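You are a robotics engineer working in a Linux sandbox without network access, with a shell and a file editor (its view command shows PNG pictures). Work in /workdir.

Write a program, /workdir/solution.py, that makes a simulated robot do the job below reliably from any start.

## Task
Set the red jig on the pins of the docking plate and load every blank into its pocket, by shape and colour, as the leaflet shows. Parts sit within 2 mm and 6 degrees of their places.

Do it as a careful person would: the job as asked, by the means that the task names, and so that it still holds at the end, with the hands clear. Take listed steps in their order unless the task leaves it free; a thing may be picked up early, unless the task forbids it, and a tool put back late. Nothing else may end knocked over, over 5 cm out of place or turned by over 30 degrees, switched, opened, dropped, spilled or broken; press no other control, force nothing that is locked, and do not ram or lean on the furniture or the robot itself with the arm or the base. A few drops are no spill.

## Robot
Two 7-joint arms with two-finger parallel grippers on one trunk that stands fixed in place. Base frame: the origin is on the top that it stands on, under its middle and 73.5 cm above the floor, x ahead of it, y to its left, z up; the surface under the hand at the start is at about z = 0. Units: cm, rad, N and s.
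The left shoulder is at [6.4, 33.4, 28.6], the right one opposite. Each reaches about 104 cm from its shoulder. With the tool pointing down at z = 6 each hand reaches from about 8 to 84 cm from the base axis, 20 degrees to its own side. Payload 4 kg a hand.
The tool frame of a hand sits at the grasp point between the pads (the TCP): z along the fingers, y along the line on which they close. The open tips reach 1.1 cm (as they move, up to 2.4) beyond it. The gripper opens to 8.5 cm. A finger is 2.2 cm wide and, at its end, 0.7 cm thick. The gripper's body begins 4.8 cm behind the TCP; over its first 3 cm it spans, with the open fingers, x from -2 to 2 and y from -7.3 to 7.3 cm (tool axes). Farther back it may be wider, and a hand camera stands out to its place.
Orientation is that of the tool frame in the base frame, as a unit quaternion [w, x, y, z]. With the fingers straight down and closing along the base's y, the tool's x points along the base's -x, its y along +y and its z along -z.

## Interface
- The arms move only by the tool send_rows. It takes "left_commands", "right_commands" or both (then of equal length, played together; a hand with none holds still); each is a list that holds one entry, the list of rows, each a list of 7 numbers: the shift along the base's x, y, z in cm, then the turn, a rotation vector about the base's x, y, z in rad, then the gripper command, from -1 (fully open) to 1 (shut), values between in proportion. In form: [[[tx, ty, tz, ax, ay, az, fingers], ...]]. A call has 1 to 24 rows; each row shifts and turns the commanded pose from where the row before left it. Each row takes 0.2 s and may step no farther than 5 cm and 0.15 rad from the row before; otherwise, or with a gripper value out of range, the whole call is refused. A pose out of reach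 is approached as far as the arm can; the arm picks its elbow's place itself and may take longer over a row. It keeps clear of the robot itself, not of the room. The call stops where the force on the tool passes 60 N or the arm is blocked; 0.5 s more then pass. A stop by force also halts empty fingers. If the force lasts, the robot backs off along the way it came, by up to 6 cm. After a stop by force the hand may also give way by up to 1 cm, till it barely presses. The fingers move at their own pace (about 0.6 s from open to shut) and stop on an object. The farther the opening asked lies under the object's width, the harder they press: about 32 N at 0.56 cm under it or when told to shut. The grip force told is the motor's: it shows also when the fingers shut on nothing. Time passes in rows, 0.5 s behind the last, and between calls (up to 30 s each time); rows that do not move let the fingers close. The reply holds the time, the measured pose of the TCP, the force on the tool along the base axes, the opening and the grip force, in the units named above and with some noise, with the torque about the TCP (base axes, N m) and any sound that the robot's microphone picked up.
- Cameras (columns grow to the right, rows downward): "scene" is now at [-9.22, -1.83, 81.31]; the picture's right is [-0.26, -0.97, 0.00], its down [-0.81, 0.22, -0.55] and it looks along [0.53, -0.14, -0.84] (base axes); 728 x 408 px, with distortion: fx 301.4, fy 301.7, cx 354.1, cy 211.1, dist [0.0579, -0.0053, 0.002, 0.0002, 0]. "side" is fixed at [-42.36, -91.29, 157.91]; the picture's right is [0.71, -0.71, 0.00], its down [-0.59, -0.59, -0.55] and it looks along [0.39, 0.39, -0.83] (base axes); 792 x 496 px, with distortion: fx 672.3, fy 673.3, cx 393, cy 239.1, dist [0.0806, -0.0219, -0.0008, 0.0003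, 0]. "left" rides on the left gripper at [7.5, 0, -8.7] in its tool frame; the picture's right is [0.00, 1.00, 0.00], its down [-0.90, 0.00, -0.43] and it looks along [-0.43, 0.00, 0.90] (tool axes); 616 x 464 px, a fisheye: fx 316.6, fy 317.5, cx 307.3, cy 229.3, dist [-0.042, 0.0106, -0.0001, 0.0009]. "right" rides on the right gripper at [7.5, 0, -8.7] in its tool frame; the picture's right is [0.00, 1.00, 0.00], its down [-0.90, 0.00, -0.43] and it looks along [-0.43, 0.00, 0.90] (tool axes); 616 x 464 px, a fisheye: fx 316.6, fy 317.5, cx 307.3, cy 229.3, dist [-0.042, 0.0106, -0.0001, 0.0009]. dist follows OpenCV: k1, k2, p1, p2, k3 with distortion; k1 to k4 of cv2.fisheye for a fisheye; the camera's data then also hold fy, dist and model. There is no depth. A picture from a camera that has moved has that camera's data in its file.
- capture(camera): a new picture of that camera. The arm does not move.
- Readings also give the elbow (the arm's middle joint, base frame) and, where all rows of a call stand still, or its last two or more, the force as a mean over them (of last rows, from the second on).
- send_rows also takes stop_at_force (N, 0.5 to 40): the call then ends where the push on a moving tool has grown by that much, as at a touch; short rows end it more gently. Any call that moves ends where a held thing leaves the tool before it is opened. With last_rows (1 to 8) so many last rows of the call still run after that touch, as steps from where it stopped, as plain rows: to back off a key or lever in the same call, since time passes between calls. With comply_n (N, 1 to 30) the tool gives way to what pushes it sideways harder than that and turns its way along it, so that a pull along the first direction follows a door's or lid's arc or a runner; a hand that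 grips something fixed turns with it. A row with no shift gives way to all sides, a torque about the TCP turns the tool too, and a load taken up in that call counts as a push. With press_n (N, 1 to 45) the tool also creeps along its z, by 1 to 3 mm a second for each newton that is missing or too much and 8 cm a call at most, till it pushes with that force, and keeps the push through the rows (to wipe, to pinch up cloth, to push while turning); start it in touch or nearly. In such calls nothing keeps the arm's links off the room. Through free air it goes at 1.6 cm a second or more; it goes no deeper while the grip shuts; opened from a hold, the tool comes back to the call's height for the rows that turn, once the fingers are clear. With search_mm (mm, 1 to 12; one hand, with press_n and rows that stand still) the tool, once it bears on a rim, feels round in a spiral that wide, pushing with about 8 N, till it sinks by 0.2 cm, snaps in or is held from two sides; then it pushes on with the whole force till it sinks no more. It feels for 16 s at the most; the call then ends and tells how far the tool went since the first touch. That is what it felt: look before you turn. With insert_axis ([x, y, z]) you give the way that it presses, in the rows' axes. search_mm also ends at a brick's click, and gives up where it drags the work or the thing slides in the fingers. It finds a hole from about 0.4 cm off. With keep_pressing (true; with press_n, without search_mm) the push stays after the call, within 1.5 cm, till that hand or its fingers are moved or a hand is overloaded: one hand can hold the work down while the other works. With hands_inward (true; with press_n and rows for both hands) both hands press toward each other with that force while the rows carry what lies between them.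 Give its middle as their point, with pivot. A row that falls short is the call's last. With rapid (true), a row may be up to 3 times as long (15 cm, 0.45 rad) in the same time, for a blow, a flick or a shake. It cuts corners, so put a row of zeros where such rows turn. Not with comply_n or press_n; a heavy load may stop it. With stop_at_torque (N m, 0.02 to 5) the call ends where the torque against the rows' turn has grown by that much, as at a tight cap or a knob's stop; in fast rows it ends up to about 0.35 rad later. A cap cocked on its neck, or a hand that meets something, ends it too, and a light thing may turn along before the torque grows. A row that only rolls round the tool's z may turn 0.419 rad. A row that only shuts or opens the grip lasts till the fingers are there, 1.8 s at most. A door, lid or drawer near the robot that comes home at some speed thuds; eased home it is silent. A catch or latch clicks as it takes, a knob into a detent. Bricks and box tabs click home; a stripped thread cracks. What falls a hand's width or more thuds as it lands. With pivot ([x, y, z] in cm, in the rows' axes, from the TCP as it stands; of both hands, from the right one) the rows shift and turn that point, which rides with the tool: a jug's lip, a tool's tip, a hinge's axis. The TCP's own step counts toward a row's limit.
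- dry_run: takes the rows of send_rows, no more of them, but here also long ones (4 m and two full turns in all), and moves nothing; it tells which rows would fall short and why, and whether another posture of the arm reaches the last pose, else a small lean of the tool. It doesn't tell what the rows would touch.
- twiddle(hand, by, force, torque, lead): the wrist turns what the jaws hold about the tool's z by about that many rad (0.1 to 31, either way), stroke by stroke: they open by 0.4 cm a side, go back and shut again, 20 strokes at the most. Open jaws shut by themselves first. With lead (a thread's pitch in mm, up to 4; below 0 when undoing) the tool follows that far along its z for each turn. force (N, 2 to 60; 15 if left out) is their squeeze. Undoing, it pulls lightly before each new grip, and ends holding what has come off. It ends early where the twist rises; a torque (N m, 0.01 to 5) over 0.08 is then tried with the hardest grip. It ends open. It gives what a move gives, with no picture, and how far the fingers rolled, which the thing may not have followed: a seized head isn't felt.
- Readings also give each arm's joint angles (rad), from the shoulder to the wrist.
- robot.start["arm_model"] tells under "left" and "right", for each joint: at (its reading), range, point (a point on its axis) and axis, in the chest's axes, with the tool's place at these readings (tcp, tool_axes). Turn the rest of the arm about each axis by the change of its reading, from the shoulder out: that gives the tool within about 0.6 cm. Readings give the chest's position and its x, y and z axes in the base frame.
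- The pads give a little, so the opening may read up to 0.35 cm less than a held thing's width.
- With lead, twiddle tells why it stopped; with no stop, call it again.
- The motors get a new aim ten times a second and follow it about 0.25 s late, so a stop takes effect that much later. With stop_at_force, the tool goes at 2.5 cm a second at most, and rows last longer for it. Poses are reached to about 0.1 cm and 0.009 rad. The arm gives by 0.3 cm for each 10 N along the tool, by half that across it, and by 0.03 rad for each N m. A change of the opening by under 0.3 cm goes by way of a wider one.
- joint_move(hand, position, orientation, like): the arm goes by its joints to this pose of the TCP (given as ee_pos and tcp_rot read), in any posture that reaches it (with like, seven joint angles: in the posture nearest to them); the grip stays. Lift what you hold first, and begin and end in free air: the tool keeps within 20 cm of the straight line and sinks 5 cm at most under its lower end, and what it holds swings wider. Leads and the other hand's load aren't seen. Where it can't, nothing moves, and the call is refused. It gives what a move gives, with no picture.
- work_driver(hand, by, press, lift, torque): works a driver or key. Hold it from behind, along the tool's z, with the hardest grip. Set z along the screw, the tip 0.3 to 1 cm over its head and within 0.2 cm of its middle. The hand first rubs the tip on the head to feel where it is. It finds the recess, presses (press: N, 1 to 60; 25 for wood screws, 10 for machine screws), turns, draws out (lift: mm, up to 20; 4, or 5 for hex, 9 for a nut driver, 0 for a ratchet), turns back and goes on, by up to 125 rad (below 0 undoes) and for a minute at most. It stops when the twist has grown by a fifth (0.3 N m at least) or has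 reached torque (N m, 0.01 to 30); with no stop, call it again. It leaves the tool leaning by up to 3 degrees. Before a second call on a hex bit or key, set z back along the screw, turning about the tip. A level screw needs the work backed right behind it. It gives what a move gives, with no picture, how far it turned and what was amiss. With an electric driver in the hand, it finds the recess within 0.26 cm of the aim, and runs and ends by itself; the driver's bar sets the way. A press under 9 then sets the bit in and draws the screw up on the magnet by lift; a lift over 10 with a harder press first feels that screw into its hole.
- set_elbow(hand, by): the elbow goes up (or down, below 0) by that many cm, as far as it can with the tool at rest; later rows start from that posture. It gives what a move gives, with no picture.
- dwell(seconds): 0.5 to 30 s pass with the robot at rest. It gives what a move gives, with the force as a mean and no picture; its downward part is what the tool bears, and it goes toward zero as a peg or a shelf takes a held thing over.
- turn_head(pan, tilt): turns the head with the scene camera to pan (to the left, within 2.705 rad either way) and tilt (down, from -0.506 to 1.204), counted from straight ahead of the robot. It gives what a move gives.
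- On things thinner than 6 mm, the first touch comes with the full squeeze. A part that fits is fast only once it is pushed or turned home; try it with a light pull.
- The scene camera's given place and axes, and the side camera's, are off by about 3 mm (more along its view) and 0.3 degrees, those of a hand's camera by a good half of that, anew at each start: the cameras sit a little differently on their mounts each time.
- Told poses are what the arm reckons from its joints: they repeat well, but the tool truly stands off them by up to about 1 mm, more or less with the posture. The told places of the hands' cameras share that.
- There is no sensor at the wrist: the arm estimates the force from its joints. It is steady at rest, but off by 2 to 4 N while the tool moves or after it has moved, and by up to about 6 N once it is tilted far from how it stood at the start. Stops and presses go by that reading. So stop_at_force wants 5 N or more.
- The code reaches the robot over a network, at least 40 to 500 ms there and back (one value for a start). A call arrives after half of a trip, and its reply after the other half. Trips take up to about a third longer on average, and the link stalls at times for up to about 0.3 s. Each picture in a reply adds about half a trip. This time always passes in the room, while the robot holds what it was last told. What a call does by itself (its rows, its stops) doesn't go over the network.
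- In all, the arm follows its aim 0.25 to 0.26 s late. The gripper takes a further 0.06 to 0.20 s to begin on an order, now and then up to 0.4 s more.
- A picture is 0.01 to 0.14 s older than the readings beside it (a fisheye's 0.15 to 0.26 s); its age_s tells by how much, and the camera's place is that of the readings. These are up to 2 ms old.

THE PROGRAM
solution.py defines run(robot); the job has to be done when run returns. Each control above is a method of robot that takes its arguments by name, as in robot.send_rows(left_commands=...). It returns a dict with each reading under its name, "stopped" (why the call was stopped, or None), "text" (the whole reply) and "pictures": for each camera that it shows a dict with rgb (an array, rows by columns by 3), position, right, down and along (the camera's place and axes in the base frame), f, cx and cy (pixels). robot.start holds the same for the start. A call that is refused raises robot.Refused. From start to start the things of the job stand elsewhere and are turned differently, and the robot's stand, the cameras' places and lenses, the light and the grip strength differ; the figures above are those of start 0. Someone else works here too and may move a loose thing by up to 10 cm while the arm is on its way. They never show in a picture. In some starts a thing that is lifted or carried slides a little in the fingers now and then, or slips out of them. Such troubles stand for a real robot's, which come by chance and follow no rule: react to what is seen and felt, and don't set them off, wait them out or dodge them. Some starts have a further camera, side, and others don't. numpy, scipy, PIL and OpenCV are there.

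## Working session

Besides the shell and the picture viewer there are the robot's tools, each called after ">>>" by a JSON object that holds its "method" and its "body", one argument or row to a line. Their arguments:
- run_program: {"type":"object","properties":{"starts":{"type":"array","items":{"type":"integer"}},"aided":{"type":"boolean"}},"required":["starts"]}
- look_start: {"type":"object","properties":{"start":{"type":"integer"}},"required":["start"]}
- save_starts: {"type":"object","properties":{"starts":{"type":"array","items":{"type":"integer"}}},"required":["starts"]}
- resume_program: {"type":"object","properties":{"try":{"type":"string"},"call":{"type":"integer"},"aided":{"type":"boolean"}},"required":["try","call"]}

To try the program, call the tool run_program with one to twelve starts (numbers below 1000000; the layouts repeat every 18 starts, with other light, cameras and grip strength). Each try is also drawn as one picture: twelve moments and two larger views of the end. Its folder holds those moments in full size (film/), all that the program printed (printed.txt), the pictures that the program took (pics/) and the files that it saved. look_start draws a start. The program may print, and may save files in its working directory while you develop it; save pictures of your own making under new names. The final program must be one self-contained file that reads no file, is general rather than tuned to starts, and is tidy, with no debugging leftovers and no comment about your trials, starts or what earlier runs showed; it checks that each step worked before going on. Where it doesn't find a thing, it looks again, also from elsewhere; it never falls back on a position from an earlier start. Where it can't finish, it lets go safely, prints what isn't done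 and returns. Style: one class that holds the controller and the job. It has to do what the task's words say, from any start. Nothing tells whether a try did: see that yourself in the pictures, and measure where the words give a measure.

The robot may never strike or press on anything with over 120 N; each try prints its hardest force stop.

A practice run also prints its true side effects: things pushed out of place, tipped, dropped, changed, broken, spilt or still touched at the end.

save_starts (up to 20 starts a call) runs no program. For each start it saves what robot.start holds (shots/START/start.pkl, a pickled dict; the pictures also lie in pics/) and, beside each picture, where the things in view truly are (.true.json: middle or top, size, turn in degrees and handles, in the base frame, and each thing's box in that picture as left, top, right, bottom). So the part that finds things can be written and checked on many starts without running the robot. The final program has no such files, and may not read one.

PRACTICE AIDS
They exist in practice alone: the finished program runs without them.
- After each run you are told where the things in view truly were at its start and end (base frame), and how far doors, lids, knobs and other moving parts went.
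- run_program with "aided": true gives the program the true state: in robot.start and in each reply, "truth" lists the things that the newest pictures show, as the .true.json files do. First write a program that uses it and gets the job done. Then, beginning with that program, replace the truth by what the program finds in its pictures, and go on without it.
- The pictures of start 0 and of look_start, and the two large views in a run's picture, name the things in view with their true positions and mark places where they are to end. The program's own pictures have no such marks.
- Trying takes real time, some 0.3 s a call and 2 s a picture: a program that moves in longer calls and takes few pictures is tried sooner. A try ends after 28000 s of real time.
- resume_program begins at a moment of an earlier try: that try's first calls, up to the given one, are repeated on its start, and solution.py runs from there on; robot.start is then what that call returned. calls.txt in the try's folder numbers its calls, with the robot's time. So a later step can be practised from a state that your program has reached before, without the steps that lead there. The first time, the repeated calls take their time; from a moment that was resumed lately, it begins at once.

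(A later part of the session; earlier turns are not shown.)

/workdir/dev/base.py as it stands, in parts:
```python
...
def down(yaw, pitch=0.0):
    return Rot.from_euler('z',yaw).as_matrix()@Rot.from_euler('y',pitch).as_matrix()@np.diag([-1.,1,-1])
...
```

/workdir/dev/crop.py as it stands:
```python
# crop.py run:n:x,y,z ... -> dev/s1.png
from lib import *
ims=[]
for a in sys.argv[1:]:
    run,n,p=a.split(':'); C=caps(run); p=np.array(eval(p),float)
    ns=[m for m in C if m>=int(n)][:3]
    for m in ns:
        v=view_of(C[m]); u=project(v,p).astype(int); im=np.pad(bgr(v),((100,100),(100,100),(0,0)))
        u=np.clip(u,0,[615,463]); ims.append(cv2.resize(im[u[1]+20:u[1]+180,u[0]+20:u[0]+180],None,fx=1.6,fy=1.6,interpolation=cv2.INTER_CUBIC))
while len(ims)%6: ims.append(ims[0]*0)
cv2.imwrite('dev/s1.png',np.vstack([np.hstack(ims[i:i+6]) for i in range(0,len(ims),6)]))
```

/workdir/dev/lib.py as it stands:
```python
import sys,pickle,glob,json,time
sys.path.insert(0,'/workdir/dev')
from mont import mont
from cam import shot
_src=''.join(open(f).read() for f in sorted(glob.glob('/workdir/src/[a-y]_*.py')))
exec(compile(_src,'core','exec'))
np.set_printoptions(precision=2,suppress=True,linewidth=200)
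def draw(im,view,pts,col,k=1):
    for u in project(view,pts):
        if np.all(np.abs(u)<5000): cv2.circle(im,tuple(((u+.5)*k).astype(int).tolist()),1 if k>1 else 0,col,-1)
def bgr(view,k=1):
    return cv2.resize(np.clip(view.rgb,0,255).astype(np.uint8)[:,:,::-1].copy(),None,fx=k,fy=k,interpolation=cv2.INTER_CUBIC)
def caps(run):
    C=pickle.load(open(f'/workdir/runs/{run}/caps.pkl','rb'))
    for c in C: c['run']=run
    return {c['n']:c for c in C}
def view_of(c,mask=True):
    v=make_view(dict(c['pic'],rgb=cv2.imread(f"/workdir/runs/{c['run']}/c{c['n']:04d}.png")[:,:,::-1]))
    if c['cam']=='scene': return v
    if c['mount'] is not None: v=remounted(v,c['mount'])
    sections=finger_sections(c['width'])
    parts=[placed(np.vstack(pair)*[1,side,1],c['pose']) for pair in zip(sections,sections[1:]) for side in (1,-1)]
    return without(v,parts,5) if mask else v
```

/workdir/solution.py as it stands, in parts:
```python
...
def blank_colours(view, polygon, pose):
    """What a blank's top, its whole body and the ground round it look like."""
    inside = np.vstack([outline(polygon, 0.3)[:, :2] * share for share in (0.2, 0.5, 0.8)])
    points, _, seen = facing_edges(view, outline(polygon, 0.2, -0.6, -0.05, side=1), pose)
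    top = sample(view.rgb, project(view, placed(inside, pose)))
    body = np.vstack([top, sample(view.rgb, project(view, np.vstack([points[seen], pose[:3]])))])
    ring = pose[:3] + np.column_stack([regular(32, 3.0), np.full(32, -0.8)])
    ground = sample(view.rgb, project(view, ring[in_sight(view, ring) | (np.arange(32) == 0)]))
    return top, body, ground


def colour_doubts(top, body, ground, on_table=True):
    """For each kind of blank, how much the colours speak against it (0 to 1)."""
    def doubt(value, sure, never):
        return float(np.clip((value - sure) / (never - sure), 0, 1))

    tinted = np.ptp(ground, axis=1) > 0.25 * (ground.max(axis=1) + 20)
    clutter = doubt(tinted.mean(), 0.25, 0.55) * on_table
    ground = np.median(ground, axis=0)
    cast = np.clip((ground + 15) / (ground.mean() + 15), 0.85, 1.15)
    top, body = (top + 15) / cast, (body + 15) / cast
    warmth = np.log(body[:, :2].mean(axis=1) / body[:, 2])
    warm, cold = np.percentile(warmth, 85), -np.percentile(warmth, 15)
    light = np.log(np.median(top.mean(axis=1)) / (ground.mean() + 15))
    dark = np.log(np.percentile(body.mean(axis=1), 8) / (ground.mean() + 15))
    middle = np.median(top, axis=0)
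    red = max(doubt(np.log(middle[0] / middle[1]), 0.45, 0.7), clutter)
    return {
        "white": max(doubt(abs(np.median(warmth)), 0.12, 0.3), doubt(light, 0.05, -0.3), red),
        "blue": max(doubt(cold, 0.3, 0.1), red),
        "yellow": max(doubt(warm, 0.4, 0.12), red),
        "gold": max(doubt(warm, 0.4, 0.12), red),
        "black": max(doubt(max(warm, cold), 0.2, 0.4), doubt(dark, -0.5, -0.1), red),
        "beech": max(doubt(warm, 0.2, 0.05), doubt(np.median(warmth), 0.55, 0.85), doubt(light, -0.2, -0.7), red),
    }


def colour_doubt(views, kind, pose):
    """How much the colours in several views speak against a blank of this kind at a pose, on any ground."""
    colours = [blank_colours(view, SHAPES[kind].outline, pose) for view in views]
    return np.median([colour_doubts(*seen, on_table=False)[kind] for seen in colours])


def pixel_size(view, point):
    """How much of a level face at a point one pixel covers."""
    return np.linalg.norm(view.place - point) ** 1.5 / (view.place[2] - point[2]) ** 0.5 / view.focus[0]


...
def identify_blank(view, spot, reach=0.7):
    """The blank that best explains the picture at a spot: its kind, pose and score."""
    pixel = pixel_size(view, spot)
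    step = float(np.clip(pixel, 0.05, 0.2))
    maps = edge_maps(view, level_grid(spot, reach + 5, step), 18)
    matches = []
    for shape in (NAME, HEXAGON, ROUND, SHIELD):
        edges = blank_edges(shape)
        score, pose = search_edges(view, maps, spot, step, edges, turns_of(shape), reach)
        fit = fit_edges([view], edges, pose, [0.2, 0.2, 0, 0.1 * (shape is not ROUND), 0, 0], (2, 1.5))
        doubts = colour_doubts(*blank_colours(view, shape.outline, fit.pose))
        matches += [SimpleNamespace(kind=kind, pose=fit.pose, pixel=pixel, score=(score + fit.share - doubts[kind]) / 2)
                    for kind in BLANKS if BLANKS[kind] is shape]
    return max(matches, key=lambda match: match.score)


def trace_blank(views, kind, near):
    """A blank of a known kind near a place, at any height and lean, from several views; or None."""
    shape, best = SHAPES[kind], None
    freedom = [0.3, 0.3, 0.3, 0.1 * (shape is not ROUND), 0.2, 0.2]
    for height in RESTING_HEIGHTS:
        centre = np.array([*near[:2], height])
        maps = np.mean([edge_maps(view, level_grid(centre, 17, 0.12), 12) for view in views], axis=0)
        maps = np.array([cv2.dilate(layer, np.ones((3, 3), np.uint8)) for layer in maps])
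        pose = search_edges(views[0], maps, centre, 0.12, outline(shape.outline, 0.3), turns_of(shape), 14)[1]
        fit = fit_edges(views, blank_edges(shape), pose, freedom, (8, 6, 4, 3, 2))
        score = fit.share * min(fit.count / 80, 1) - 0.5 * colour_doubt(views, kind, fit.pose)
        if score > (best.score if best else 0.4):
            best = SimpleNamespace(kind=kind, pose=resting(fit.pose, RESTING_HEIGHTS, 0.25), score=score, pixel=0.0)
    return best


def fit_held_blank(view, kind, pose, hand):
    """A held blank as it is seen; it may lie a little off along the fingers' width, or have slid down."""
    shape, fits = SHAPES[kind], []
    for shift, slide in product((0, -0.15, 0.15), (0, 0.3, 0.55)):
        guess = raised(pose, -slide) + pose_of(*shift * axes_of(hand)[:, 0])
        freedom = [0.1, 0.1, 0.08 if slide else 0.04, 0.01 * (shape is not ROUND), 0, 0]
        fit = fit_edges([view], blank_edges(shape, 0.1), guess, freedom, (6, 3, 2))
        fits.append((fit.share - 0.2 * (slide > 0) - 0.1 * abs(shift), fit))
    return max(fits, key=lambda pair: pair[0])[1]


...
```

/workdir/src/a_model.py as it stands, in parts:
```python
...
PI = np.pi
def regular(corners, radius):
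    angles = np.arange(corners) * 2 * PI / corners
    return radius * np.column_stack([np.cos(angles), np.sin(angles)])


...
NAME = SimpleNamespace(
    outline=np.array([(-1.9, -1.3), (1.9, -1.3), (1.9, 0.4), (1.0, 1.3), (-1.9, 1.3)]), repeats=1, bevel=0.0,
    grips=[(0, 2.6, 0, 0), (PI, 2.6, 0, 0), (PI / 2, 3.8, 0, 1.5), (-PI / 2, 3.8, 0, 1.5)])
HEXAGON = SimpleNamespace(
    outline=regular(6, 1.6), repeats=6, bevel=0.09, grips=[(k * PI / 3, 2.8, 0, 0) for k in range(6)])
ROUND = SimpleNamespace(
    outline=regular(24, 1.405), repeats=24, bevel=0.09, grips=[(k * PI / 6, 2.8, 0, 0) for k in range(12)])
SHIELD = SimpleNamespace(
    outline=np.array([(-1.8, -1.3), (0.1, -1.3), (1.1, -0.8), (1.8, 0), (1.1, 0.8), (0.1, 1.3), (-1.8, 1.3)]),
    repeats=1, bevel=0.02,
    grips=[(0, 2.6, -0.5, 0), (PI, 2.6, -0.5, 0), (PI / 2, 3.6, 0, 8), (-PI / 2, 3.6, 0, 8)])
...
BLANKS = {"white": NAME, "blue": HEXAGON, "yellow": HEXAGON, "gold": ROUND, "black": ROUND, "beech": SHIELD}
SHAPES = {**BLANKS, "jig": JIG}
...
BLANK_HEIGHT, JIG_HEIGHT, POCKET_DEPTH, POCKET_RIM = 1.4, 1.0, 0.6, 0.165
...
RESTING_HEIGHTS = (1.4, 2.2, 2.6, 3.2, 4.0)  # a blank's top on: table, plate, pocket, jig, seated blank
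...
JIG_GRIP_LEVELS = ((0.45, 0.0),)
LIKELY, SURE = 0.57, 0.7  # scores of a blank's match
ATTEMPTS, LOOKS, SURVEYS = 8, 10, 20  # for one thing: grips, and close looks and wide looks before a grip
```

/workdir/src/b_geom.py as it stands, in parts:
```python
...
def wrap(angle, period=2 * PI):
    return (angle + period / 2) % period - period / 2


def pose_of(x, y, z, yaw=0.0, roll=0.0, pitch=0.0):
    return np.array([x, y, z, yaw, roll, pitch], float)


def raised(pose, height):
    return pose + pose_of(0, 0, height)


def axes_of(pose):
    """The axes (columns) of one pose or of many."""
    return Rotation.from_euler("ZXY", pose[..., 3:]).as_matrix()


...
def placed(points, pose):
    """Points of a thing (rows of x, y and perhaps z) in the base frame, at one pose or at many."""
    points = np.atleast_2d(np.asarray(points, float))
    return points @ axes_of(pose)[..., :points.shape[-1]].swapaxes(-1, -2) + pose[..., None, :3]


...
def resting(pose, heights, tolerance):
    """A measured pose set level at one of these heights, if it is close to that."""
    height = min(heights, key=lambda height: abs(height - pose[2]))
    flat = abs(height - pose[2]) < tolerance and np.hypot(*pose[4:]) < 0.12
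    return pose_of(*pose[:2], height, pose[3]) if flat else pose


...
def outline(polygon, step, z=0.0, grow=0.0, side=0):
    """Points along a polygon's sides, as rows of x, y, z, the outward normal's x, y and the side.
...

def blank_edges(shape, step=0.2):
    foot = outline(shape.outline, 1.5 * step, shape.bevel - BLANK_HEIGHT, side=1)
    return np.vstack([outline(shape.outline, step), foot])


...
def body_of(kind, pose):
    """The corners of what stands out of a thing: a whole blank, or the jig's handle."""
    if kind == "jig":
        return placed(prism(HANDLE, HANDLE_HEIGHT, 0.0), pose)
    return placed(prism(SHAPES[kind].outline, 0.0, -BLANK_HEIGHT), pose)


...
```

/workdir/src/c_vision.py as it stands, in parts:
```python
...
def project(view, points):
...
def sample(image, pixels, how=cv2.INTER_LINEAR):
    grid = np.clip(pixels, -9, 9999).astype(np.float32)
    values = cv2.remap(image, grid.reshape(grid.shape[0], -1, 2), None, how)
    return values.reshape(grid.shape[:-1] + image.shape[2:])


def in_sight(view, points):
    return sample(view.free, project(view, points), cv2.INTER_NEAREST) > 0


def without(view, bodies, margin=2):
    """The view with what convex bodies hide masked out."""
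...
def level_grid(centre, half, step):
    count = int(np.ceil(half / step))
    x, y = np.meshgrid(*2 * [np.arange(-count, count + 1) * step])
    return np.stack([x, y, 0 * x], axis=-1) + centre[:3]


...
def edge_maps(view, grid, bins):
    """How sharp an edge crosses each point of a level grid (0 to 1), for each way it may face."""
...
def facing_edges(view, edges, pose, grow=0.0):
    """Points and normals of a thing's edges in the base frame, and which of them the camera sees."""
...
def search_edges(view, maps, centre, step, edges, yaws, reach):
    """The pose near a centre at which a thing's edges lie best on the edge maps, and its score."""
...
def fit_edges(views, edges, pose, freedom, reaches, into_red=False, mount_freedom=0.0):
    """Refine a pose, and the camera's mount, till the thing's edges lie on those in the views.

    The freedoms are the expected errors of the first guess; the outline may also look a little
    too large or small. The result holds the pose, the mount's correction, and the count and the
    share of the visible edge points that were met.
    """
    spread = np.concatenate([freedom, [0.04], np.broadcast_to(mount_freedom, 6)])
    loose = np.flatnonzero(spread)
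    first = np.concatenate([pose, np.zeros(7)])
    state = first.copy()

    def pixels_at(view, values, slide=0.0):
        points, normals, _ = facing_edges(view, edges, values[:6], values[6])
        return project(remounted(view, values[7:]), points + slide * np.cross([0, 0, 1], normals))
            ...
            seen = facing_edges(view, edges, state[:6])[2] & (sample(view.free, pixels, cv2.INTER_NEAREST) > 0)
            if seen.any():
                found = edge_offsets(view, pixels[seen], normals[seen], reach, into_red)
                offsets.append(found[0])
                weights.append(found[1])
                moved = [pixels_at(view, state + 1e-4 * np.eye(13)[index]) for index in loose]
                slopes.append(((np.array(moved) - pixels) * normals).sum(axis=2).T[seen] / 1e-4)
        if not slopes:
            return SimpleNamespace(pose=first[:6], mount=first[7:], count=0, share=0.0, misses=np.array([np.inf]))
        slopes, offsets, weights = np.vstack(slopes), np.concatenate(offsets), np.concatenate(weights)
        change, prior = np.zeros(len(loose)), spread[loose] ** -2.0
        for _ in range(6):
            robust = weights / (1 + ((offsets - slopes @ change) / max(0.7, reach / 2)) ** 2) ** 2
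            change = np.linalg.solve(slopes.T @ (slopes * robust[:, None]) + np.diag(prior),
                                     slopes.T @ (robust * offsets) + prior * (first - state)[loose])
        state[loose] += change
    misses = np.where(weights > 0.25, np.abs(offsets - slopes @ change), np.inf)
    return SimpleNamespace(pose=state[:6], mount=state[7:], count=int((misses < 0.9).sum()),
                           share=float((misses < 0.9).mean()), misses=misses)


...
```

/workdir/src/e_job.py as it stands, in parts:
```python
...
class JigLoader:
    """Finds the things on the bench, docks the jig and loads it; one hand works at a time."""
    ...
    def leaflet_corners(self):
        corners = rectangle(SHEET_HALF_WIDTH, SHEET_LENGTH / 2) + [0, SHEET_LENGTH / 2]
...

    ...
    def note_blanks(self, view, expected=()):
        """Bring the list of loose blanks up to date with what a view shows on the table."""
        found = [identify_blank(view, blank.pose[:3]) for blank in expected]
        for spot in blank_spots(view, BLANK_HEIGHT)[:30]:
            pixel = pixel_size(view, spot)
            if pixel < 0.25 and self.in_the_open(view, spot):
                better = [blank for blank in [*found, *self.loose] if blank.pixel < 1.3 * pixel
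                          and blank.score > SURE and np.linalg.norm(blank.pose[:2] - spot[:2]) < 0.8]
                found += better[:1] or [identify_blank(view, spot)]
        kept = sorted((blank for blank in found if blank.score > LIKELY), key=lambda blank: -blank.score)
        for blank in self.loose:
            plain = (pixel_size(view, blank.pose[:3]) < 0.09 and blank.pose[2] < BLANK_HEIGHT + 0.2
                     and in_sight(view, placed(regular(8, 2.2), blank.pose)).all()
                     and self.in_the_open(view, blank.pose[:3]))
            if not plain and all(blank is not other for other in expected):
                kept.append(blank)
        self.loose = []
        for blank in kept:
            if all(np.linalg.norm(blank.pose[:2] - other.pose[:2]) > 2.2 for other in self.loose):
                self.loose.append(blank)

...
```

```bash
cd /workdir && python - <<'E'
import re
p='src/c_vision.py'; s=open(p).read()
s=s.replace('''    too large or small. The result holds the pose, the mount's correction, and the count and the
    share of the visible edge points that were met.
''','''    too large or small. The result holds the pose, the mount's correction, the count and the share
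    of the visible edge points that were met, and how closely they were met (0 to 1).
''')
s=s.replace("count=0, share=0.0, misses=np.array([np.inf]))","count=0, share=0.0, closeness=0.0)")
s=s.replace("share=float((misses < 0.9).mean()), misses=misses)","share=float((misses < 0.9).mean()), closeness=float(np.mean(1 / (1 + (misses / 0.6) ** 4))))")
open(p,'w').write(s)
p='src/a_model.py'; s=open(p).read()
s=s.replace("LIKELY, SURE = 0.57, 0.7 ","LIKELY, SURE = 0.54, 0.67 ")
open(p,'w').write(s)
E
cat > src/d_blanks.py <<'E'


def ring_votes(view, grid, step):
    """How well edges close round each point of a level grid at about a blank's size (0 to 1)."""
    maps, votes = edge_maps(view, grid, 8), []
    size = int(np.ceil(2.3 / step))
    for index in range(16):
        way = np.array([np.cos(index * PI / 8), np.sin(index * PI / 8)])
        kernel = np.zeros((2 * size + 1, 2 * size + 1), np.uint8)
        for radius, aside in product(np.arange(1.2, 2.05, step / 2), np.arange(-0.4, 0.41, step / 2)):
            column, row = np.round((radius * way + aside * way[::-1] * [-1, 1]) / step).astype(int) + size
            kernel[row, column] = 1
        votes.append(cv2.dilate(maps[index % 8], kernel, borderValue=0))
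    return cv2.GaussianBlur(np.mean(votes, axis=0), (0, 0), 0.25 / step)


def peaks_of(grid, values, size, least):
    """The points of a grid whose values are the highest within so many cells, best first."""
    peaks = (values == cv2.dilate(values, np.ones((2 * size + 1, 2 * size + 1), np.uint8))) & (values > least)
    return list(grid[peaks][np.argsort(-values[peaks])])


def blank_spots(view):
    """Places at which a blank may lie on the table, best first."""
    above = view.place[2] - BLANK_HEIGHT
    step = float(np.clip(1.3 * above / view.focus[0], 0.12, 0.25))
    grid = level_grid(np.array([*view.place[:2], BLANK_HEIGHT]), min(1.7 * above + 3, 90), step)
    seen = np.argwhere(in_sight(view, grid[::8, ::8])) * 8
    if not len(seen):
        return []
    grid = grid[seen[:, 0].min():seen[:, 0].max() + 1, seen[:, 1].min():seen[:, 1].max() + 1]
    return peaks_of(grid, ring_votes(view, grid, step), int(np.ceil(2.3 / step)), 0.25)


def blank_colours(view, polygon, pose):
    """What a blank's top, its whole body and the ground round it look like."""
    inside = np.vstack([outline(polygon, 0.3)[:, :2] * share for share in (0.2, 0.5, 0.8)])
    points, _, seen = facing_edges(view, outline(polygon, 0.2, -0.6, -0.05, side=1), pose)
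    top = sample(view.rgb, project(view, placed(inside, pose)))
    body = np.vstack([top, sample(view.rgb, project(view, np.vstack([points[seen], pose[:3]])))])
    ring = pose[:3] + np.column_stack([regular(32, 3.0), np.full(32, -0.8)])
    ground = sample(view.rgb, project(view, ring[in_sight(view, ring) | (np.arange(32) == 0)]))
    return top, body, ground


def colour_doubts(top, body, ground, on_table=True):
    """For each kind of blank, how much the colours speak against it (0 to 1)."""
    def doubt(value, sure, never):
        return float(np.clip((value - sure) / (never - sure), 0, 1))

    tinted = np.ptp(ground, axis=1) > 0.25 * (ground.max(axis=1) + 20)
    red, green, _ = np.median(top, axis=0) + 15
    other = max(doubt(np.log(red / green), 0.45, 0.7), doubt(tinted.mean(), 0.25, 0.55) * on_table)
    ground = np.median(ground, axis=0) + 15
    cast = np.clip(ground / ground.mean(), 0.85, 1.15) if tinted.mean() < 0.25 else 1.0
    top, body = (top + 15) / cast, (body + 15) / cast
    warmth = np.log(body[:, :2].mean(axis=1) / body[:, 2])
    warm, cold = np.percentile(warmth, 95), -np.percentile(warmth, 15)
    light = np.log(np.median(top.mean(axis=1)) / ground.mean())
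    dark = np.log(np.percentile(body.mean(axis=1), 8) / ground.mean())
    doubts = {
        "white": [doubt(abs(np.median(warmth)), 0.18, 0.4), doubt(light, 0.05, -0.3)],
        "blue": [doubt(cold, 0.3, 0.1)],
        "yellow": [doubt(warm, 0.25, -0.05), doubt(light, -0.1, -0.5)],
        "gold": [doubt(warm, 0.6, 0.2)],
        "black": [doubt(max(warm, cold), 0.25, 0.45), doubt(dark, -0.7, -0.2)],
        "beech": [doubt(warm, 0.15, -0.15), doubt(np.median(warmth), 0.55, 0.85), doubt(light, -0.2, -0.7)],
    }
    return {kind: max(other, *doubts[kind]) for kind in doubts}


def colour_doubt(views, kind, pose):
    """How much the colours in several views speak against a blank of this kind at a pose, on any ground."""
    colours = [blank_colours(view, SHAPES[kind].outline, pose) for view in views]
    return np.median([colour_doubts(*seen, on_table=False)[kind] for seen in colours])


def pixel_size(view, point):
    """How much of a level face at a point one pixel covers."""
    return np.linalg.norm(view.place - point) ** 1.5 / (view.place[2] - point[2]) ** 0.5 / view.focus[0]


def turns_of(shape):
    return np.arange(0, 2 * PI / shape.repeats - 1e-6, PI / 30 if shape is not ROUND else PI)


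def identify_blank(view, spot, reach=0.7):
    """The blank that best explains the picture at a spot: its kind, pose and score."""
    pixel = pixel_size(view, spot)
    step = float(np.clip(pixel, 0.05, 0.2))
    maps = edge_maps(view, level_grid(spot, reach + 5, step), 18)
    matches = []
    for shape in (NAME, HEXAGON, ROUND, SHIELD):
        edges = blank_edges(shape)
        score, pose = search_edges(view, maps, spot, step, edges, turns_of(shape), reach)
        fit = fit_edges([view], edges, pose, [0.2, 0.2, 0, 0.1 * (shape is not ROUND), 0, 0], (2, 1.5))
        doubts = colour_doubts(*blank_colours(view, shape.outline, fit.pose))
        matches += [SimpleNamespace(kind=kind, pose=fit.pose, pixel=pixel,
                                    score=(score + fit.closeness - doubts[kind]) / 2)
                    for kind in BLANKS if BLANKS[kind] is shape]
    return max(matches, key=lambda match: match.score)


def fallen_spots(views, kind, near, known):
    """Places at any height round a point where several views agree on a blank that isn't known, best first."""
    grids = [level_grid(np.array([*near[:2], height]), 17, 0.15) for height in np.arange(BLANK_HEIGHT, 4.3, 0.4)]
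    votes = np.array([np.mean([ring_votes(view, grid, 0.15) for view in views], axis=0) for grid in grids])
    grid = np.take_along_axis(np.array(grids), votes.argmax(axis=0)[None, ..., None], axis=0)[0]
    return [spot for spot in peaks_of(grid, votes.max(axis=0), 6, 0.15)
            if all(np.linalg.norm(spot - place) > 1.0 for place in known)
            and colour_doubt(views, kind, pose_of(*spot)) < 0.9]


def fit_fallen_blank(views, kind, spot):
    """The best fit of a blank near a spot, level or leaning."""
    shape, yaws, fits = SHAPES[kind], [], []
    for view in views:
        maps = edge_maps(view, level_grid(spot, 5, 0.1), 12)
        maps = np.array([cv2.dilate(layer, np.ones((2, 2), np.uint8)) for layer in maps])
        yaws.append(search_edges(view, maps, spot, 0.1, outline(shape.outline, 0.2), turns_of(shape), 1.0))
    yaw = max(yaws, key=lambda found: found[0])[1][3]
    for turn, lean in product((0, PI)[:1 + (shape.repeats == 1)], [(0, 0), *regular(6, 0.35)]):
        fits.append(fit_edges(views, blank_edges(shape), pose_of(*spot, yaw + turn, *lean),
                              [0.3, 0.3, 0.3, 0.15 * (shape is not ROUND), 0.2, 0.2], (9, 6, 4, 3, 2)))
    return max(fits, key=lambda fit: fit.closeness)


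def trace_blank(views, kind, near, known):
    """A blank of a known kind near a place, at any height and lean, from several views; or None."""
    best = None
    for spot in fallen_spots(views, kind, near, known)[:6]:
        fit = fit_fallen_blank(views, kind, spot)
        score = fit.closeness * min(fit.count / 80, 1) - colour_doubt(views, kind, fit.pose) / 2
        new = all(np.linalg.norm(fit.pose[:3] - place) > 1.0 for place in known)
        if new and score > (best.score if best else 0.4):
            best = SimpleNamespace(kind=kind, pose=resting(fit.pose, RESTING_HEIGHTS, 0.25), score=score, pixel=0.0)
    return best


def fit_held_blank(view, kind, pose, hand):
    """A held blank as it is seen; it may lie a little off along the fingers' width, or have slid down."""
    shape, fits = SHAPES[kind], []
    for shift, slide in product((0, -0.15, 0.15), (0, 0.3, 0.55)):
        guess = raised(pose, -slide) + pose_of(*shift * axes_of(hand)[:, 0])
        freedom = [0.1, 0.1, 0.08 if slide else 0.04, 0.01 * (shape is not ROUND), 0, 0]
        fit = fit_edges([view], blank_edges(shape, 0.1), guess, freedom, (6, 3, 2))
        fits.append((fit.share - 0.2 * (slide > 0) - 0.1 * abs(shift), fit))
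    return max(fits, key=lambda pair: pair[0])[1]
E
sed -i 's/blank_spots(view, BLANK_HEIGHT)/blank_spots(view)/' src/e_job.py
cat > dev/t12.py <<'E'
# trace on all recorded drops
from lib import *
def cases(runs):
  for run in runs:
    C=caps(run); last=None
    for n,c in C.items():
        if 'find_astray' in c['stack'] and c['astray'] and c['astray'][0]!='jig':
            kind,near=c['astray']
            if last is not None and np.allclose(last,near): continue
            last=near
            known=[p for k,p in c['loose']+list(c['seated'].values()) if k==kind]
            ns=[m for m in C if m>=n][:3]
            T=[t for t in C[ns[-1]]['truth'] if t['name'].startswith(kind) and all(np.hypot(*(np.array(t['centre'][:2])-p[:2]))>1 for p in known)]
            T.sort(key=lambda t:np.hypot(*(np.array(t['centre'][:2])-near[:2])))
            J=JigLoader.__new__(JigLoader); J.leaflet=c['leaflet']
            views=[without(view_of(C[m]),[J.leaflet_corners(),body_of('jig',c['jig'])]) for m in ns]
            yield run,n,kind,near,views,[p[:3] for k,p in c['loose']+list(c['seated'].values())],T[0],c
def err(kind,pose,t):
    c=placed([(0,0,-0.7)],pose)[0]
    return f"{np.array(t['centre'])-c} yaw {np.degrees(wrap(np.radians(t['yaw'])-pose[3],2*PI/SHAPES[kind].repeats)):.0f} tilt {np.degrees(np.arccos(axes_of(pose)[2,2])):.0f}/{t['tilt']}"
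RUNS='009_start9 009_start5 010_start1 010_start2 010_start3 010_start9 010_start12 010_start17'.split()
if __name__=='__main__':
  for run,n,kind,near,views,known,t,c in cases(sys.argv[1:] or RUNS):
    t0=time.time(); S=fallen_spots(views,kind,near,known)
    d=[np.linalg.norm(s[:2]-t['centre'][:2]) for s in S]; i=int(np.argmin(d)) if d else -1
    b=trace_blank(views,kind,near,known)
    print(run,n,kind,'rank',i,'of',len(S),S and S[i]-t['centre']-[0,0,.7],'|',b and ('%.2f'%b.score,err(kind,b.pose,t)),'%.0fs'%(time.time()-t0),flush=True)
E
(python dev/t12.py 009_start9 009_start5 010_start1 010_start2 010_start17 > dev/m1.log 2>&1 &  python dev/t12.py 010_start3 010_start9 010_start12 > dev/m2.log 2>&1; wait); cat dev/m1.log dev/m2.log
```

```text
009_start9 213 yellow rank 0 of 50 [0.11 0.04 0.  ] | ('0.90', '[-0.14 -0.05  0.  ] yaw -0 tilt 0/0') 3s
009_start9 435 black rank 0 of 9 [0.33 0.35 0.  ] | ('0.73', '[0.1  0.08 0.43] yaw -6 tilt 29/0') 3s
009_start5 267 beech rank 0 of 22 [-0.07  0.35 -0.  ] | ('0.91', '[ 0.05  0.01 -0.  ] yaw 0 tilt 0/0') 4s
010_start1 111 white rank 0 of 23 [-0.29 -0.19 -0.  ] | ('0.83', '[ 0.21 -0.04  0.04] yaw 0 tilt 8/7') 4s
010_start1 224 yellow rank 0 of 29 [-0.12  0.03  0.  ] | ('0.71', '[ 0.16 -0.02  0.  ] yaw 0 tilt 0/0') 3s
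010_start1 406 beech rank 0 of 31 [-0.25 -0.36 -0.2 ] | ('0.89', '[0.18 0.03 0.  ] yaw -0 tilt 0/0') 4s
010_start1 439 beech rank 0 of 30 [-0.41  0.2  -0.2 ] | ('0.85', '[0.16 0.04 0.  ] yaw 1 tilt 0/0') 4s
010_start1 472 beech rank 1 of 44 [-0.28  0.28 -0.2 ] | ('0.83', '[ 0.15 -0.02  0.  ] yaw -0 tilt 0/0') 4s
010_start2 87 white rank 0 of 20 [-0.2   0.02  0.  ] | ('0.87', '[0.13 0.14 0.  ] yaw -0 tilt 0/0') 4s
010_start2 159 blue rank 0 of 1 [-0.52 -0.07  0.  ] | ('0.80', '[0.16 0.15 0.  ] yaw 0 tilt 0/180') 2s
010_start2 204 yellow rank 0 of 25 [-0.   -0.17 -0.2 ] | ('0.86', '[0.09 0.17 0.  ] yaw -0 tilt 0/0') 3s
010_start2 249 gold rank 0 of 11 [-0.07 -0.11 -0.2 ] | ('0.85', '[0.06 0.12 0.  ] yaw 5 tilt 0/0') 3s
010_start2 323 beech rank 0 of 20 [-0.36 -0.43 -0.2 ] | ('0.93', '[0.09 0.16 0.  ] yaw -0 tilt 0/0') 4s
010_start2 343 beech rank 0 of 30 [-0.18 -0.46 -0.2 ] | ('0.93', '[0.04 0.14 0.  ] yaw 0 tilt 0/0') 4s
010_start17 139 white rank 0 of 28 [-0.02  0.02 -0.1 ] | ('0.86', '[ 0.03 -0.18  0.06] yaw 0 tilt 13/14') 4s
010_start17 208 blue rank 0 of 1 [-0.1   0.08 -0.4 ] | ('0.82', '[ 0.   -0.13  0.02] yaw -1 tilt 16/18') 2s
010_start17 278 gold rank 1 of 10 [0.09 0.27 0.  ] | ('0.83', '[-0.01 -0.17  0.  ] yaw -7 tilt 0/0') 3s
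010_start3 110 white rank 0 of 20 [-0.   -0.07  0.  ] | ('0.82', '[-0.05  0.14  0.  ] yaw -0 tilt 0/0') 4s
010_start3 142 blue rank 0 of 2 [0.1  0.08 0.  ] | ('0.87', '[-0.06  0.08  0.  ] yaw -1 tilt 0/180') 2s
010_start3 211 gold rank 0 of 5 [ 0.11 -0.02 -0.2 ] | ('0.78', '[-0.04  0.07  0.  ] yaw 4 tilt 0/0') 3s
010_start3 283 beech rank 0 of 24 [-0.11 -0.39  0.  ] | ('0.91', '[-0.11  0.13  0.  ] yaw 0 tilt 0/0') 4s
010_start9 70 white rank 0 of 25 [0.05 0.18 0.  ] | ('0.90', '[-0.1  -0.11  0.  ] yaw -0 tilt 0/0') 4s
010_start9 118 white rank 0 of 17 [-0.01  0.17  0.4 ] | ('0.82', '[-0.04 -0.13  0.  ] yaw 0 tilt 0/0') 4s
010_start9 138 white rank 0 of 19 [0.05 0.12 0.2 ] | ('0.75', '[ 0.   -0.07  0.  ] yaw -0 tilt 0/0') 4s
010_start9 176 white rank 0 of 55 [0.02 0.07 0.  ] | ('0.87', '[-0.1  -0.06 -0.  ] yaw -0 tilt 0/0') 4s
010_start9 396 beech rank 0 of 39 [ 0.03 -0.31 -0.  ] | ('0.92', '[-0.08 -0.08 -0.  ] yaw 0 tilt 0/0') 4s
010_start9 431 beech rank 0 of 43 [ 0.21 -0.18  0.  ] | ('0.91', '[-0.09 -0.07  0.  ] yaw 0 tilt 0/0') 4s
010_start9 454 beech rank 0 of 33 [ 0.43 -0.16 -0.4 ] | ('0.93', '[-0.03 -0.08 -0.01] yaw -1 tilt 22/23') 4s
010_start9 492 beech rank 0 of 27 [ 0.55 -0.26 -0.8 ] | ('0.72', '[ 0.05 -0.02 -0.07] yaw 0 tilt 22/23') 4s
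010_start12 102 white rank 0 of 17 [-0.25  0.13  0.2 ] | ('0.87', '[0.24 0.09 0.  ] yaw -0 tilt 0/0') 4s
010_start12 192 yellow rank 0 of 28 [-0.17  0.01  0.  ] | ('0.80', '[0.16 0.03 0.  ] yaw 1 tilt 0/0') 3s
010_start12 247 black rank -1 of 0 [] | None 2s
010_start12 279 gold rank 0 of 11 [-0.09 -0.19 -0.5 ] | ('0.82', '[0.18 0.08 0.09] yaw -2 tilt 21/23') 3s
010_start12 299 black rank 0 of 6 [-0.13  0.05  0.  ] | ('0.64', '[0.24 0.23 0.6 ] yaw -4 tilt 22/0') 3s
010_start12 318 black rank 0 of 1 [-0.11  0.22  0.  ] | ('0.59', '[0.26 0.22 0.5 ] yaw 7 tilt 25/0') 2s
```

```bash
cd /workdir && python dev/crop.py 009_start9:435:15.2,-56.9,1 010_start12:247:24.6,1.4,2.5 010_start12:299:19.1,-7.8,1 010_start12:318:22.7,-6.2,1
```

```text
(no output)
```

View /workdir/dev/s1.png

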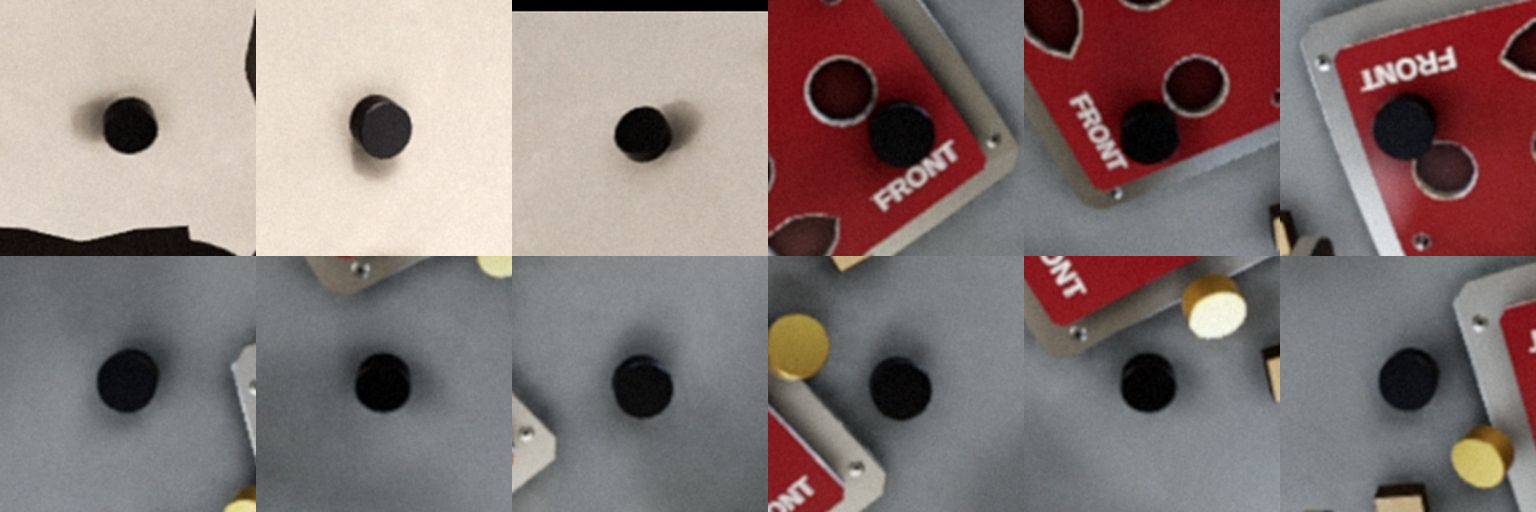

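```bash
cd /workdir && python - <<'E'
p='src/d_blanks.py'; s=open(p).read()
s=s.replace('''"black": [doubt(max(warm, cold), 0.25, 0.45),''','''"black": [doubt(abs(np.median(warmth)), 0.22, 0.45),''')
s=s.replace('''    for turn, lean in product((0, PI)[:1 + (shape.repeats == 1)], [(0, 0), *regular(6, 0.35)]):
        fits.append(fit_edges(views, blank_edges(shape), pose_of(*spot, yaw + turn, *lean),
                              [0.3, 0.3, 0.3, 0.15 * (shape is not ROUND), 0.2, 0.2], (9, 6, 4, 3, 2)))
    return max(fits, key=lambda fit: fit.closeness)
''','''    edges = blank_edges(shape, silhouette=kind == "black")
    for turn, lean in product((0, PI)[:1 + (shape.repeats == 1)], [(0, 0), *regular(6, 0.35)]):
        freedom = [0.3, 0.3, 0.3, 0.15 * (shape is not ROUND), *2 * [0.2 if any(lean) else 0.02]]
        fits.append(fit_edges(views, edges, pose_of(*spot, yaw + turn, *lean), freedom, (9, 6, 4, 3, 2)))
    return max(fits, key=lambda fit: fit.closeness - 0.3 * np.hypot(*fit.pose[4:]))
''')
open(p,'w').write(s)
p='src/b_geom.py'; s=open(p).read()
s=s.replace('''def blank_edges(shape, step=0.2):
    foot = outline(shape.outline, 1.5 * step, shape.bevel - BLANK_HEIGHT, side=1)
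    return np.vstack([outline(shape.outline, step), foot])''','''def blank_edges(shape, step=0.2, silhouette=False):
    foot = outline(shape.outline, 1.5 * step, shape.bevel - BLANK_HEIGHT, side=1)
    return np.vstack([outline(shape.outline, step, side=-silhouette), foot])''')
open(p,'w').write(s)
E
python dev/t12.py 009_start9 010_start12
```

```text
009_start9 213 yellow rank 0 of 50 [0.11 0.04 0.  ] | ('0.90', '[-0.14 -0.05  0.  ] yaw -0 tilt 0/0') 3s
009_start9 435 black rank 0 of 9 [0.33 0.35 0.  ] | ('0.92', '[-0.1  -0.09  0.  ] yaw -6 tilt 0/0') 3s
010_start12 102 white rank 0 of 17 [-0.25  0.13  0.2 ] | ('0.86', '[0.24 0.09 0.  ] yaw -0 tilt 0/0') 4s
010_start12 192 yellow rank 0 of 28 [-0.17  0.01  0.  ] | ('0.80', '[0.16 0.03 0.  ] yaw 1 tilt 0/0') 2s
010_start12 247 black rank 0 of 5 [-0.35  0.01 -0.6 ] | ('0.73', '[0.25 0.05 0.  ] yaw -3 tilt 0/0') 2s
010_start12 279 gold rank 0 of 11 [-0.09 -0.19 -0.5 ] | ('0.81', '[0.17 0.09 0.09] yaw -2 tilt 21/23') 3s
010_start12 299 black rank 0 of 12 [-0.13  0.05  0.  ] | ('0.88', '[0.18 0.   0.  ] yaw -4 tilt 0/0') 3s
010_start12 318 black rank 0 of 6 [-0.11  0.22  0.  ] | ('0.86', '[ 0.23 -0.02  0.  ] yaw 7 tilt 0/0') 3s
```

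```bash
cd /workdir && cat > dev/t13.py <<'E'
from t12 import *
for i,(run,n,kind,near,views,known,t,c) in enumerate(cases(sys.argv[1:])):
    out=[]
    for k in (kind,list(BLANKS)[i%6],list(BLANKS)[(i+3)%6]):
        kn=known+[np.array(x['centre'])+[0,0,.7] for x in c['truth'] if x['name'].startswith(k) and 'blank' in x['name']]+([np.array(t['centre'])+[0,0,.7]] if k==kind else [])
        b=trace_blank(views,k,near,kn)
        if b:
            x=min(c['truth'],key=lambda x:np.hypot(*(np.array(x['centre'][:2])-b.pose[:2])))
            out.append((k,round(b.score,2),b.pose,x['name'],round(np.hypot(*(np.array(x['centre'][:2])-b.pose[:2])),1)))
    print(run,n,kind,out,flush=True)
E
(python dev/t13.py 009_start9 009_start5 010_start1 010_start2 010_start17 > dev/m1.log 2>&1 &  python dev/t13.py 010_start3 010_start9 010_start12 > dev/m2.log 2>&1; wait); cat dev/m1.log dev/m2.log
```

```text
009_start9 213 yellow [('white', np.float64(0.63), array([ 17.57, -36.84,   0.7 ,   3.14,   0.02,   0.  ]), 'beech shield blank', np.float64(5.6)), ('gold', np.float64(0.61), array([ 27.93, -58.55,   1.4 ,   0.  ,   0.  ,   0.  ]), 'yellow hexagon blank', np.float64(0.1))]
009_start9 435 black []
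009_start5 267 beech [('beech', np.float64(0.41), array([43.62,  8.48,  3.2 ,  4.72,  0.  ,  0.  ]), 'white name blank', np.float64(0.7)), ('yellow', np.float64(0.5), array([27.75,  3.49,  2.6 ,  1.03,  0.  ,  0.  ]), 'beech shield blank', np.float64(0.4)), ('beech', np.float64(0.41), array([43.62,  8.48,  3.2 ,  4.72,  0.  ,  0.  ]), 'white name blank', np.float64(0.7))]
010_start1 111 white [('white', np.float64(0.46), array([46.54, -5.88,  0.68,  7.85,  0.01, -0.  ]), 'white name blank', np.float64(2.9)), ('white', np.float64(0.46), array([46.54, -5.88,  0.68,  7.85,  0.01, -0.  ]), 'white name blank', np.float64(2.9))]
010_start1 224 yellow []
010_start1 406 beech [('yellow', np.float64(0.44), array([28.3 ,  1.19,  3.2 ,  0.73,  0.  ,  0.  ]), 'beech shield blank', np.float64(0.5))]
010_start1 439 beech [('beech', np.float64(0.46), array([43.41, -7.72,  1.88,  4.1 , -0.17,  0.2 ]), 'white name blank', np.float64(0.9)), ('white', np.float64(0.47), array([43.7 , -7.7 ,  2.2 ,  0.95,  0.  ,  0.  ]), 'white name blank', np.float64(0.6)), ('gold', np.float64(0.52), array([39.45, -2.73,  1.4 ,  0.  ,  0.  ,  0.  ]), 'yellow hexagon blank', np.float64(5.8))]
010_start1 472 beech [('beech', np.float64(0.54), array([27.2 , 13.86,  4.  ,  1.57,  0.  ,  0.  ]), 'beech shield blank', np.float64(1.2))]
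010_start2 87 white [('white', np.float64(0.45), array([46.79, -6.43,  0.6 ,  4.71,  0.08,  0.01]), 'blue hexagon blank', np.float64(3.8)), ('yellow', np.float64(0.57), array([39.49,  8.78,  1.75,  0.53,  0.01,  0.01]), 'red jig', np.float64(4.5)), ('beech', np.float64(0.44), array([39.22,  8.67,  1.82,  2.98, -0.28,  0.05]), 'red jig', np.float64(4.2))]
010_start2 159 blue [('white', np.float64(0.47), array([46.01, 18.48,  0.8 ,  3.14, -0.04, -0.03]), 'white name blank', np.float64(4.2))]
010_start2 204 yellow [('yellow', np.float64(0.55), array([32.4 , 14.49,  1.85,  0.32, -0.02, -0.04]), 'blue hexagon blank', np.float64(7.2))]
010_start2 249 gold [('beech', np.float64(0.44), array([25.33,  9.34,  1.4 ,  7.9 ,  0.  ,  0.  ]), 'gold round blank', np.float64(11.0)), ('yellow', np.float64(0.55), array([28.14, -1.4 ,  3.2 ,  0.24,  0.  ,  0.  ]), 'gold round blank', np.float64(0.1))]
010_start2 323 beech []
010_start2 343 beech [('beech', np.float64(0.48), array([25.15,  2.93,  1.02,  4.69,  0.31,  0.02]), 'gold round blank', np.float64(7.3))]
010_start17 139 white [('white', np.float64(0.4), array([46.89, -6.61,  0.74,  7.87,  0.  , -0.01]), 'white name blank', np.float64(3.9)), ('yellow', np.float64(0.74), array([39.64,  8.96,  1.83,  0.53, -0.  ,  0.  ]), 'white name blank', np.float64(4.6)), ('beech', np.float64(0.46), array([39.8 ,  8.71,  1.82,  5.2 ,  0.01, -0.08]), 'white name blank', np.float64(4.4))]
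010_start17 208 blue [('gold', np.float64(0.74), array([32.47,  3.17,  1.71,  0.  ,  0.02,  0.05]), 'red jig', np.float64(4.5)), ('white', np.float64(0.49), array([27.93,  2.91,  1.86,  4.68,  0.  , -0.02]), 'red jig', np.float64(8.6))]
010_start17 278 gold [('gold', np.float64(0.45), array([46.66, -6.38,  1.03,  0.  ,  0.06,  0.15]), 'white name blank', np.float64(4.3))]
010_start3 110 white [('white', np.float64(0.47), array([46.89, -6.33,  0.66,  4.72, -0.01,  0.01]), 'blue hexagon blank', np.float64(7.6)), ('white', np.float64(0.47), array([46.89, -6.33,  0.66,  4.72, -0.01,  0.01]), 'blue hexagon blank', np.float64(7.6)), ('gold', np.float64(0.5), array([32.37, -2.79,  1.4 ,  0.  ,  0.  ,  0.  ]), 'beech shield blank', np.float64(9.2))]
010_start3 142 blue []
010_start3 211 gold [('yellow', np.float64(0.51), array([30.25, 11.03,  3.2 ,  0.57,  0.  ,  0.  ]), 'gold round blank', np.float64(0.1)), ('beech', np.float64(0.46), array([25.26,  8.98,  1.04,  4.7 ,  0.29,  0.05]), 'gold round blank', np.float64(5.4))]
010_start3 283 beech [('beech', np.float64(0.42), array([25.44,  3.18,  1.72,  4.69, -0.04,  0.03]), 'beech shield blank', np.float64(6.6))]
010_start9 70 white [('white', np.float64(0.46), array([ 36.99, -36.25,   0.76,   4.72,  -0.  ,   0.  ]), 'beech shield blank', np.float64(6.0)), ('black', np.float64(0.47), array([ 29.41, -20.78,   2.38,   0.  ,  -0.35,  -0.22]), 'red jig', np.float64(4.7))]
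010_start9 118 white [('white', np.float64(0.44), array([ 39.4 , -27.49,   0.83,   4.72,   0.04,   0.03]), 'white name blank', np.float64(8.2)), ('beech', np.float64(0.53), array([ 17.96, -26.93,   1.86,   4.67,   0.05,   0.05]), 'gold round blank', np.float64(5.9))]
010_start9 138 white [('white', np.float64(0.5), array([ 36.96, -36.22,   0.81,   4.7 ,  -0.01,  -0.  ]), 'beech shield blank', np.float64(6.1)), ('white', np.float64(0.5), array([ 36.96, -36.22,   0.81,   4.7 ,  -0.01,  -0.  ]), 'beech shield blank', np.float64(6.1)), ('gold', np.float64(0.54), array([ 22.49, -21.06,   1.75,   0.  ,  -0.03,   0.01]), 'red jig', np.float64(4.6))]
010_start9 176 white []
010_start9 396 beech [('beech', np.float64(0.46), array([ 15.31, -20.83,   0.81,   4.7 ,   0.  ,  -0.  ]), 'beech shield blank', np.float64(6.2)), ('yellow', np.float64(0.54), array([ 15.34, -20.24,   1.16,   0.5 ,  -0.16,  -0.3 ]), 'beech shield blank', np.float64(5.6)), ('beech', np.float64(0.46), array([ 15.31, -20.83,   0.81,   4.7 ,   0.  ,  -0.  ]), 'beech shield blank', np.float64(6.2))]
010_start9 431 beech [('beech', np.float64(0.42), array([ 34.37, -37.1 ,   1.4 ,   6.17,   0.  ,   0.  ]), 'white name blank', np.float64(4.4)), ('white', np.float64(0.57), array([ 34.29, -36.98,   0.68,   3.14,   0.01,   0.  ]), 'white name blank', np.float64(4.3))]
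010_start9 454 beech [('beech', np.float64(0.5), array([ 34.71, -35.72,   4.01,   6.3 ,  -0.16,   0.15]), 'white name blank', np.float64(3.1))]
010_start9 492 beech [('beech', np.float64(0.52), array([ 33.61, -32.27,   3.5 ,   1.57,  -0.03,  -0.  ]), 'white name blank', np.float64(0.7)), ('beech', np.float64(0.52), array([ 33.61, -32.27,   3.5 ,   1.57,  -0.03,  -0.  ]), 'white name blank', np.float64(0.7)), ('yellow', np.float64(0.44), array([ 24.62, -34.18,   3.56,   0.74,   0.01,  -0.  ]), 'beech shield blank', np.float64(0.6))]
010_start12 102 white [('white', np.float64(0.55), array([41.58, -1.23,  0.62,  4.71, -0.03, -0.06]), 'beech shield blank', np.float64(4.1)), ('white', np.float64(0.55), array([41.58, -1.23,  0.62,  4.71, -0.03, -0.06]), 'beech shield blank', np.float64(4.1))]
010_start12 192 yellow [('yellow', np.float64(0.54), array([39.37, -2.32,  1.09,  0.94, -0.2 ,  0.11]), 'beech shield blank', np.float64(2.8)), ('black', np.float64(0.44), array([39.32, -2.36,  1.03,  0.  , -0.06,  0.12]), 'beech shield blank', np.float64(2.7))]
010_start12 247 black [('yellow', np.float64(0.49), array([20.1 , 14.55,  1.21,  0.48, -0.16, -0.33]), 'gold round blank', np.float64(8.9)), ('beech', np.float64(0.52), array([20.04, 14.06,  0.98,  4.7 ,  0.24,  0.05]), 'gold round blank', np.float64(9.3))]
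010_start12 279 gold [('white', np.float64(0.62), array([20.01,  8.56,  1.04,  4.73,  0.22, -0.02]), 'black round blank', np.float64(9.1))]
010_start12 299 black [('black', np.float64(0.58), array([27.17, -4.06,  1.68,  0.  ,  0.24, -0.02]), 'gold round blank', np.float64(0.3)), ('black', np.float64(0.58), array([27.17, -4.06,  1.68,  0.  ,  0.24, -0.02]), 'gold round blank', np.float64(0.3))]
010_start12 318 black [('beech', np.float64(0.44), array([27.12, -4.25,  1.66,  4.49, -0.04,  0.11]), 'gold round blank', np.float64(0.5)), ('yellow', np.float64(0.54), array([27.17, -4.18,  1.71,  0.63,  0.3 , -0.23]), 'gold round blank', np.float64(0.4))]
```

```bash
cd /workdir && grep -n "SEAT.*True" runs/010_start12/printed.txt runs/010_start9/printed.txt | cut -c1-200 | awk 'NR%1==0' | grep -E "SEAT (10|14) "; python dev/crop.py 010_start17:139:39.6,9,1.8 010_start17:208:32.47,3.17,1.8 010_start12:279:27.3,3,2 010_start9:492:17.9,-26.9,2
```

```text
runs/010_start12/printed.txt:337:SEAT 10 gold True 0.72 73 [ 0.01 -0.05 -0.31  0.    0.02 -0.13] TRUE-est [ 0.18 11.56 -0.  ] yaw 3.2 tilt 0
runs/010_start12/printed.txt:450:SEAT 14 beech True 1.00 47 [0.1  0.02 0.   0.01 0.   0.  ] TRUE-est [ 0.28 -0.07 -0.  ] yaw 0.2 tilt 0
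runs/010_start12/printed.txt:467:SEAT 10 gold True 0.77 74 [ 0.07 -0.01 -0.27  0.    0.04  0.02] TRUE-est [ 0.18 11.56 -0.  ] yaw 3.2 tilt 0
runs/010_start12/printed.txt:471:SEAT 14 beech True 0.99 101 [ 0.07 -0.09  0.    0.    0.02 -0.01] TRUE-est [ 0.28 -0.07 -0.  ] yaw 0.2 tilt 0
runs/010_start9/printed.txt:451:SEAT 10 gold True 1.00 48 [-0.07  0.02  0.    0.    0.    0.  ] TRUE-est [-0.1  -0.07 -0.  ] yaw 0.0 tilt 0
runs/010_start9/printed.txt:557:SEAT 14 beech True 0.81 116 [ 0.09 -0.07 -0.23  0.01 -0.04  0.07] TRUE-est [ 6.2  -7.09  1.2 ] yaw -109.0 tilt 23
runs/010_start9/printed.txt:593:SEAT 10 gold True 0.99 105 [-0.1  -0.04 -0.08  0.   -0.03 -0.02] TRUE-est [-0.1  -0.07 -0.  ] yaw 0.0 tilt 0
runs/010_start9/printed.txt:846:SEAT 10 gold True 0.99 103 [0.01 0.02 0.04 0.   0.   0.04] TRUE-est [-0.1  -0.07 -0.  ] yaw 0.0 tilt 0
runs/010_start9/printed.txt:1048:SEAT 10 gold True 0.95 104 [-0.1  -0.03 -0.07  0.   -0.03 -0.03] TRUE-est [-0.1  -0.07 -0.  ] yaw 0.0 tilt 0
```

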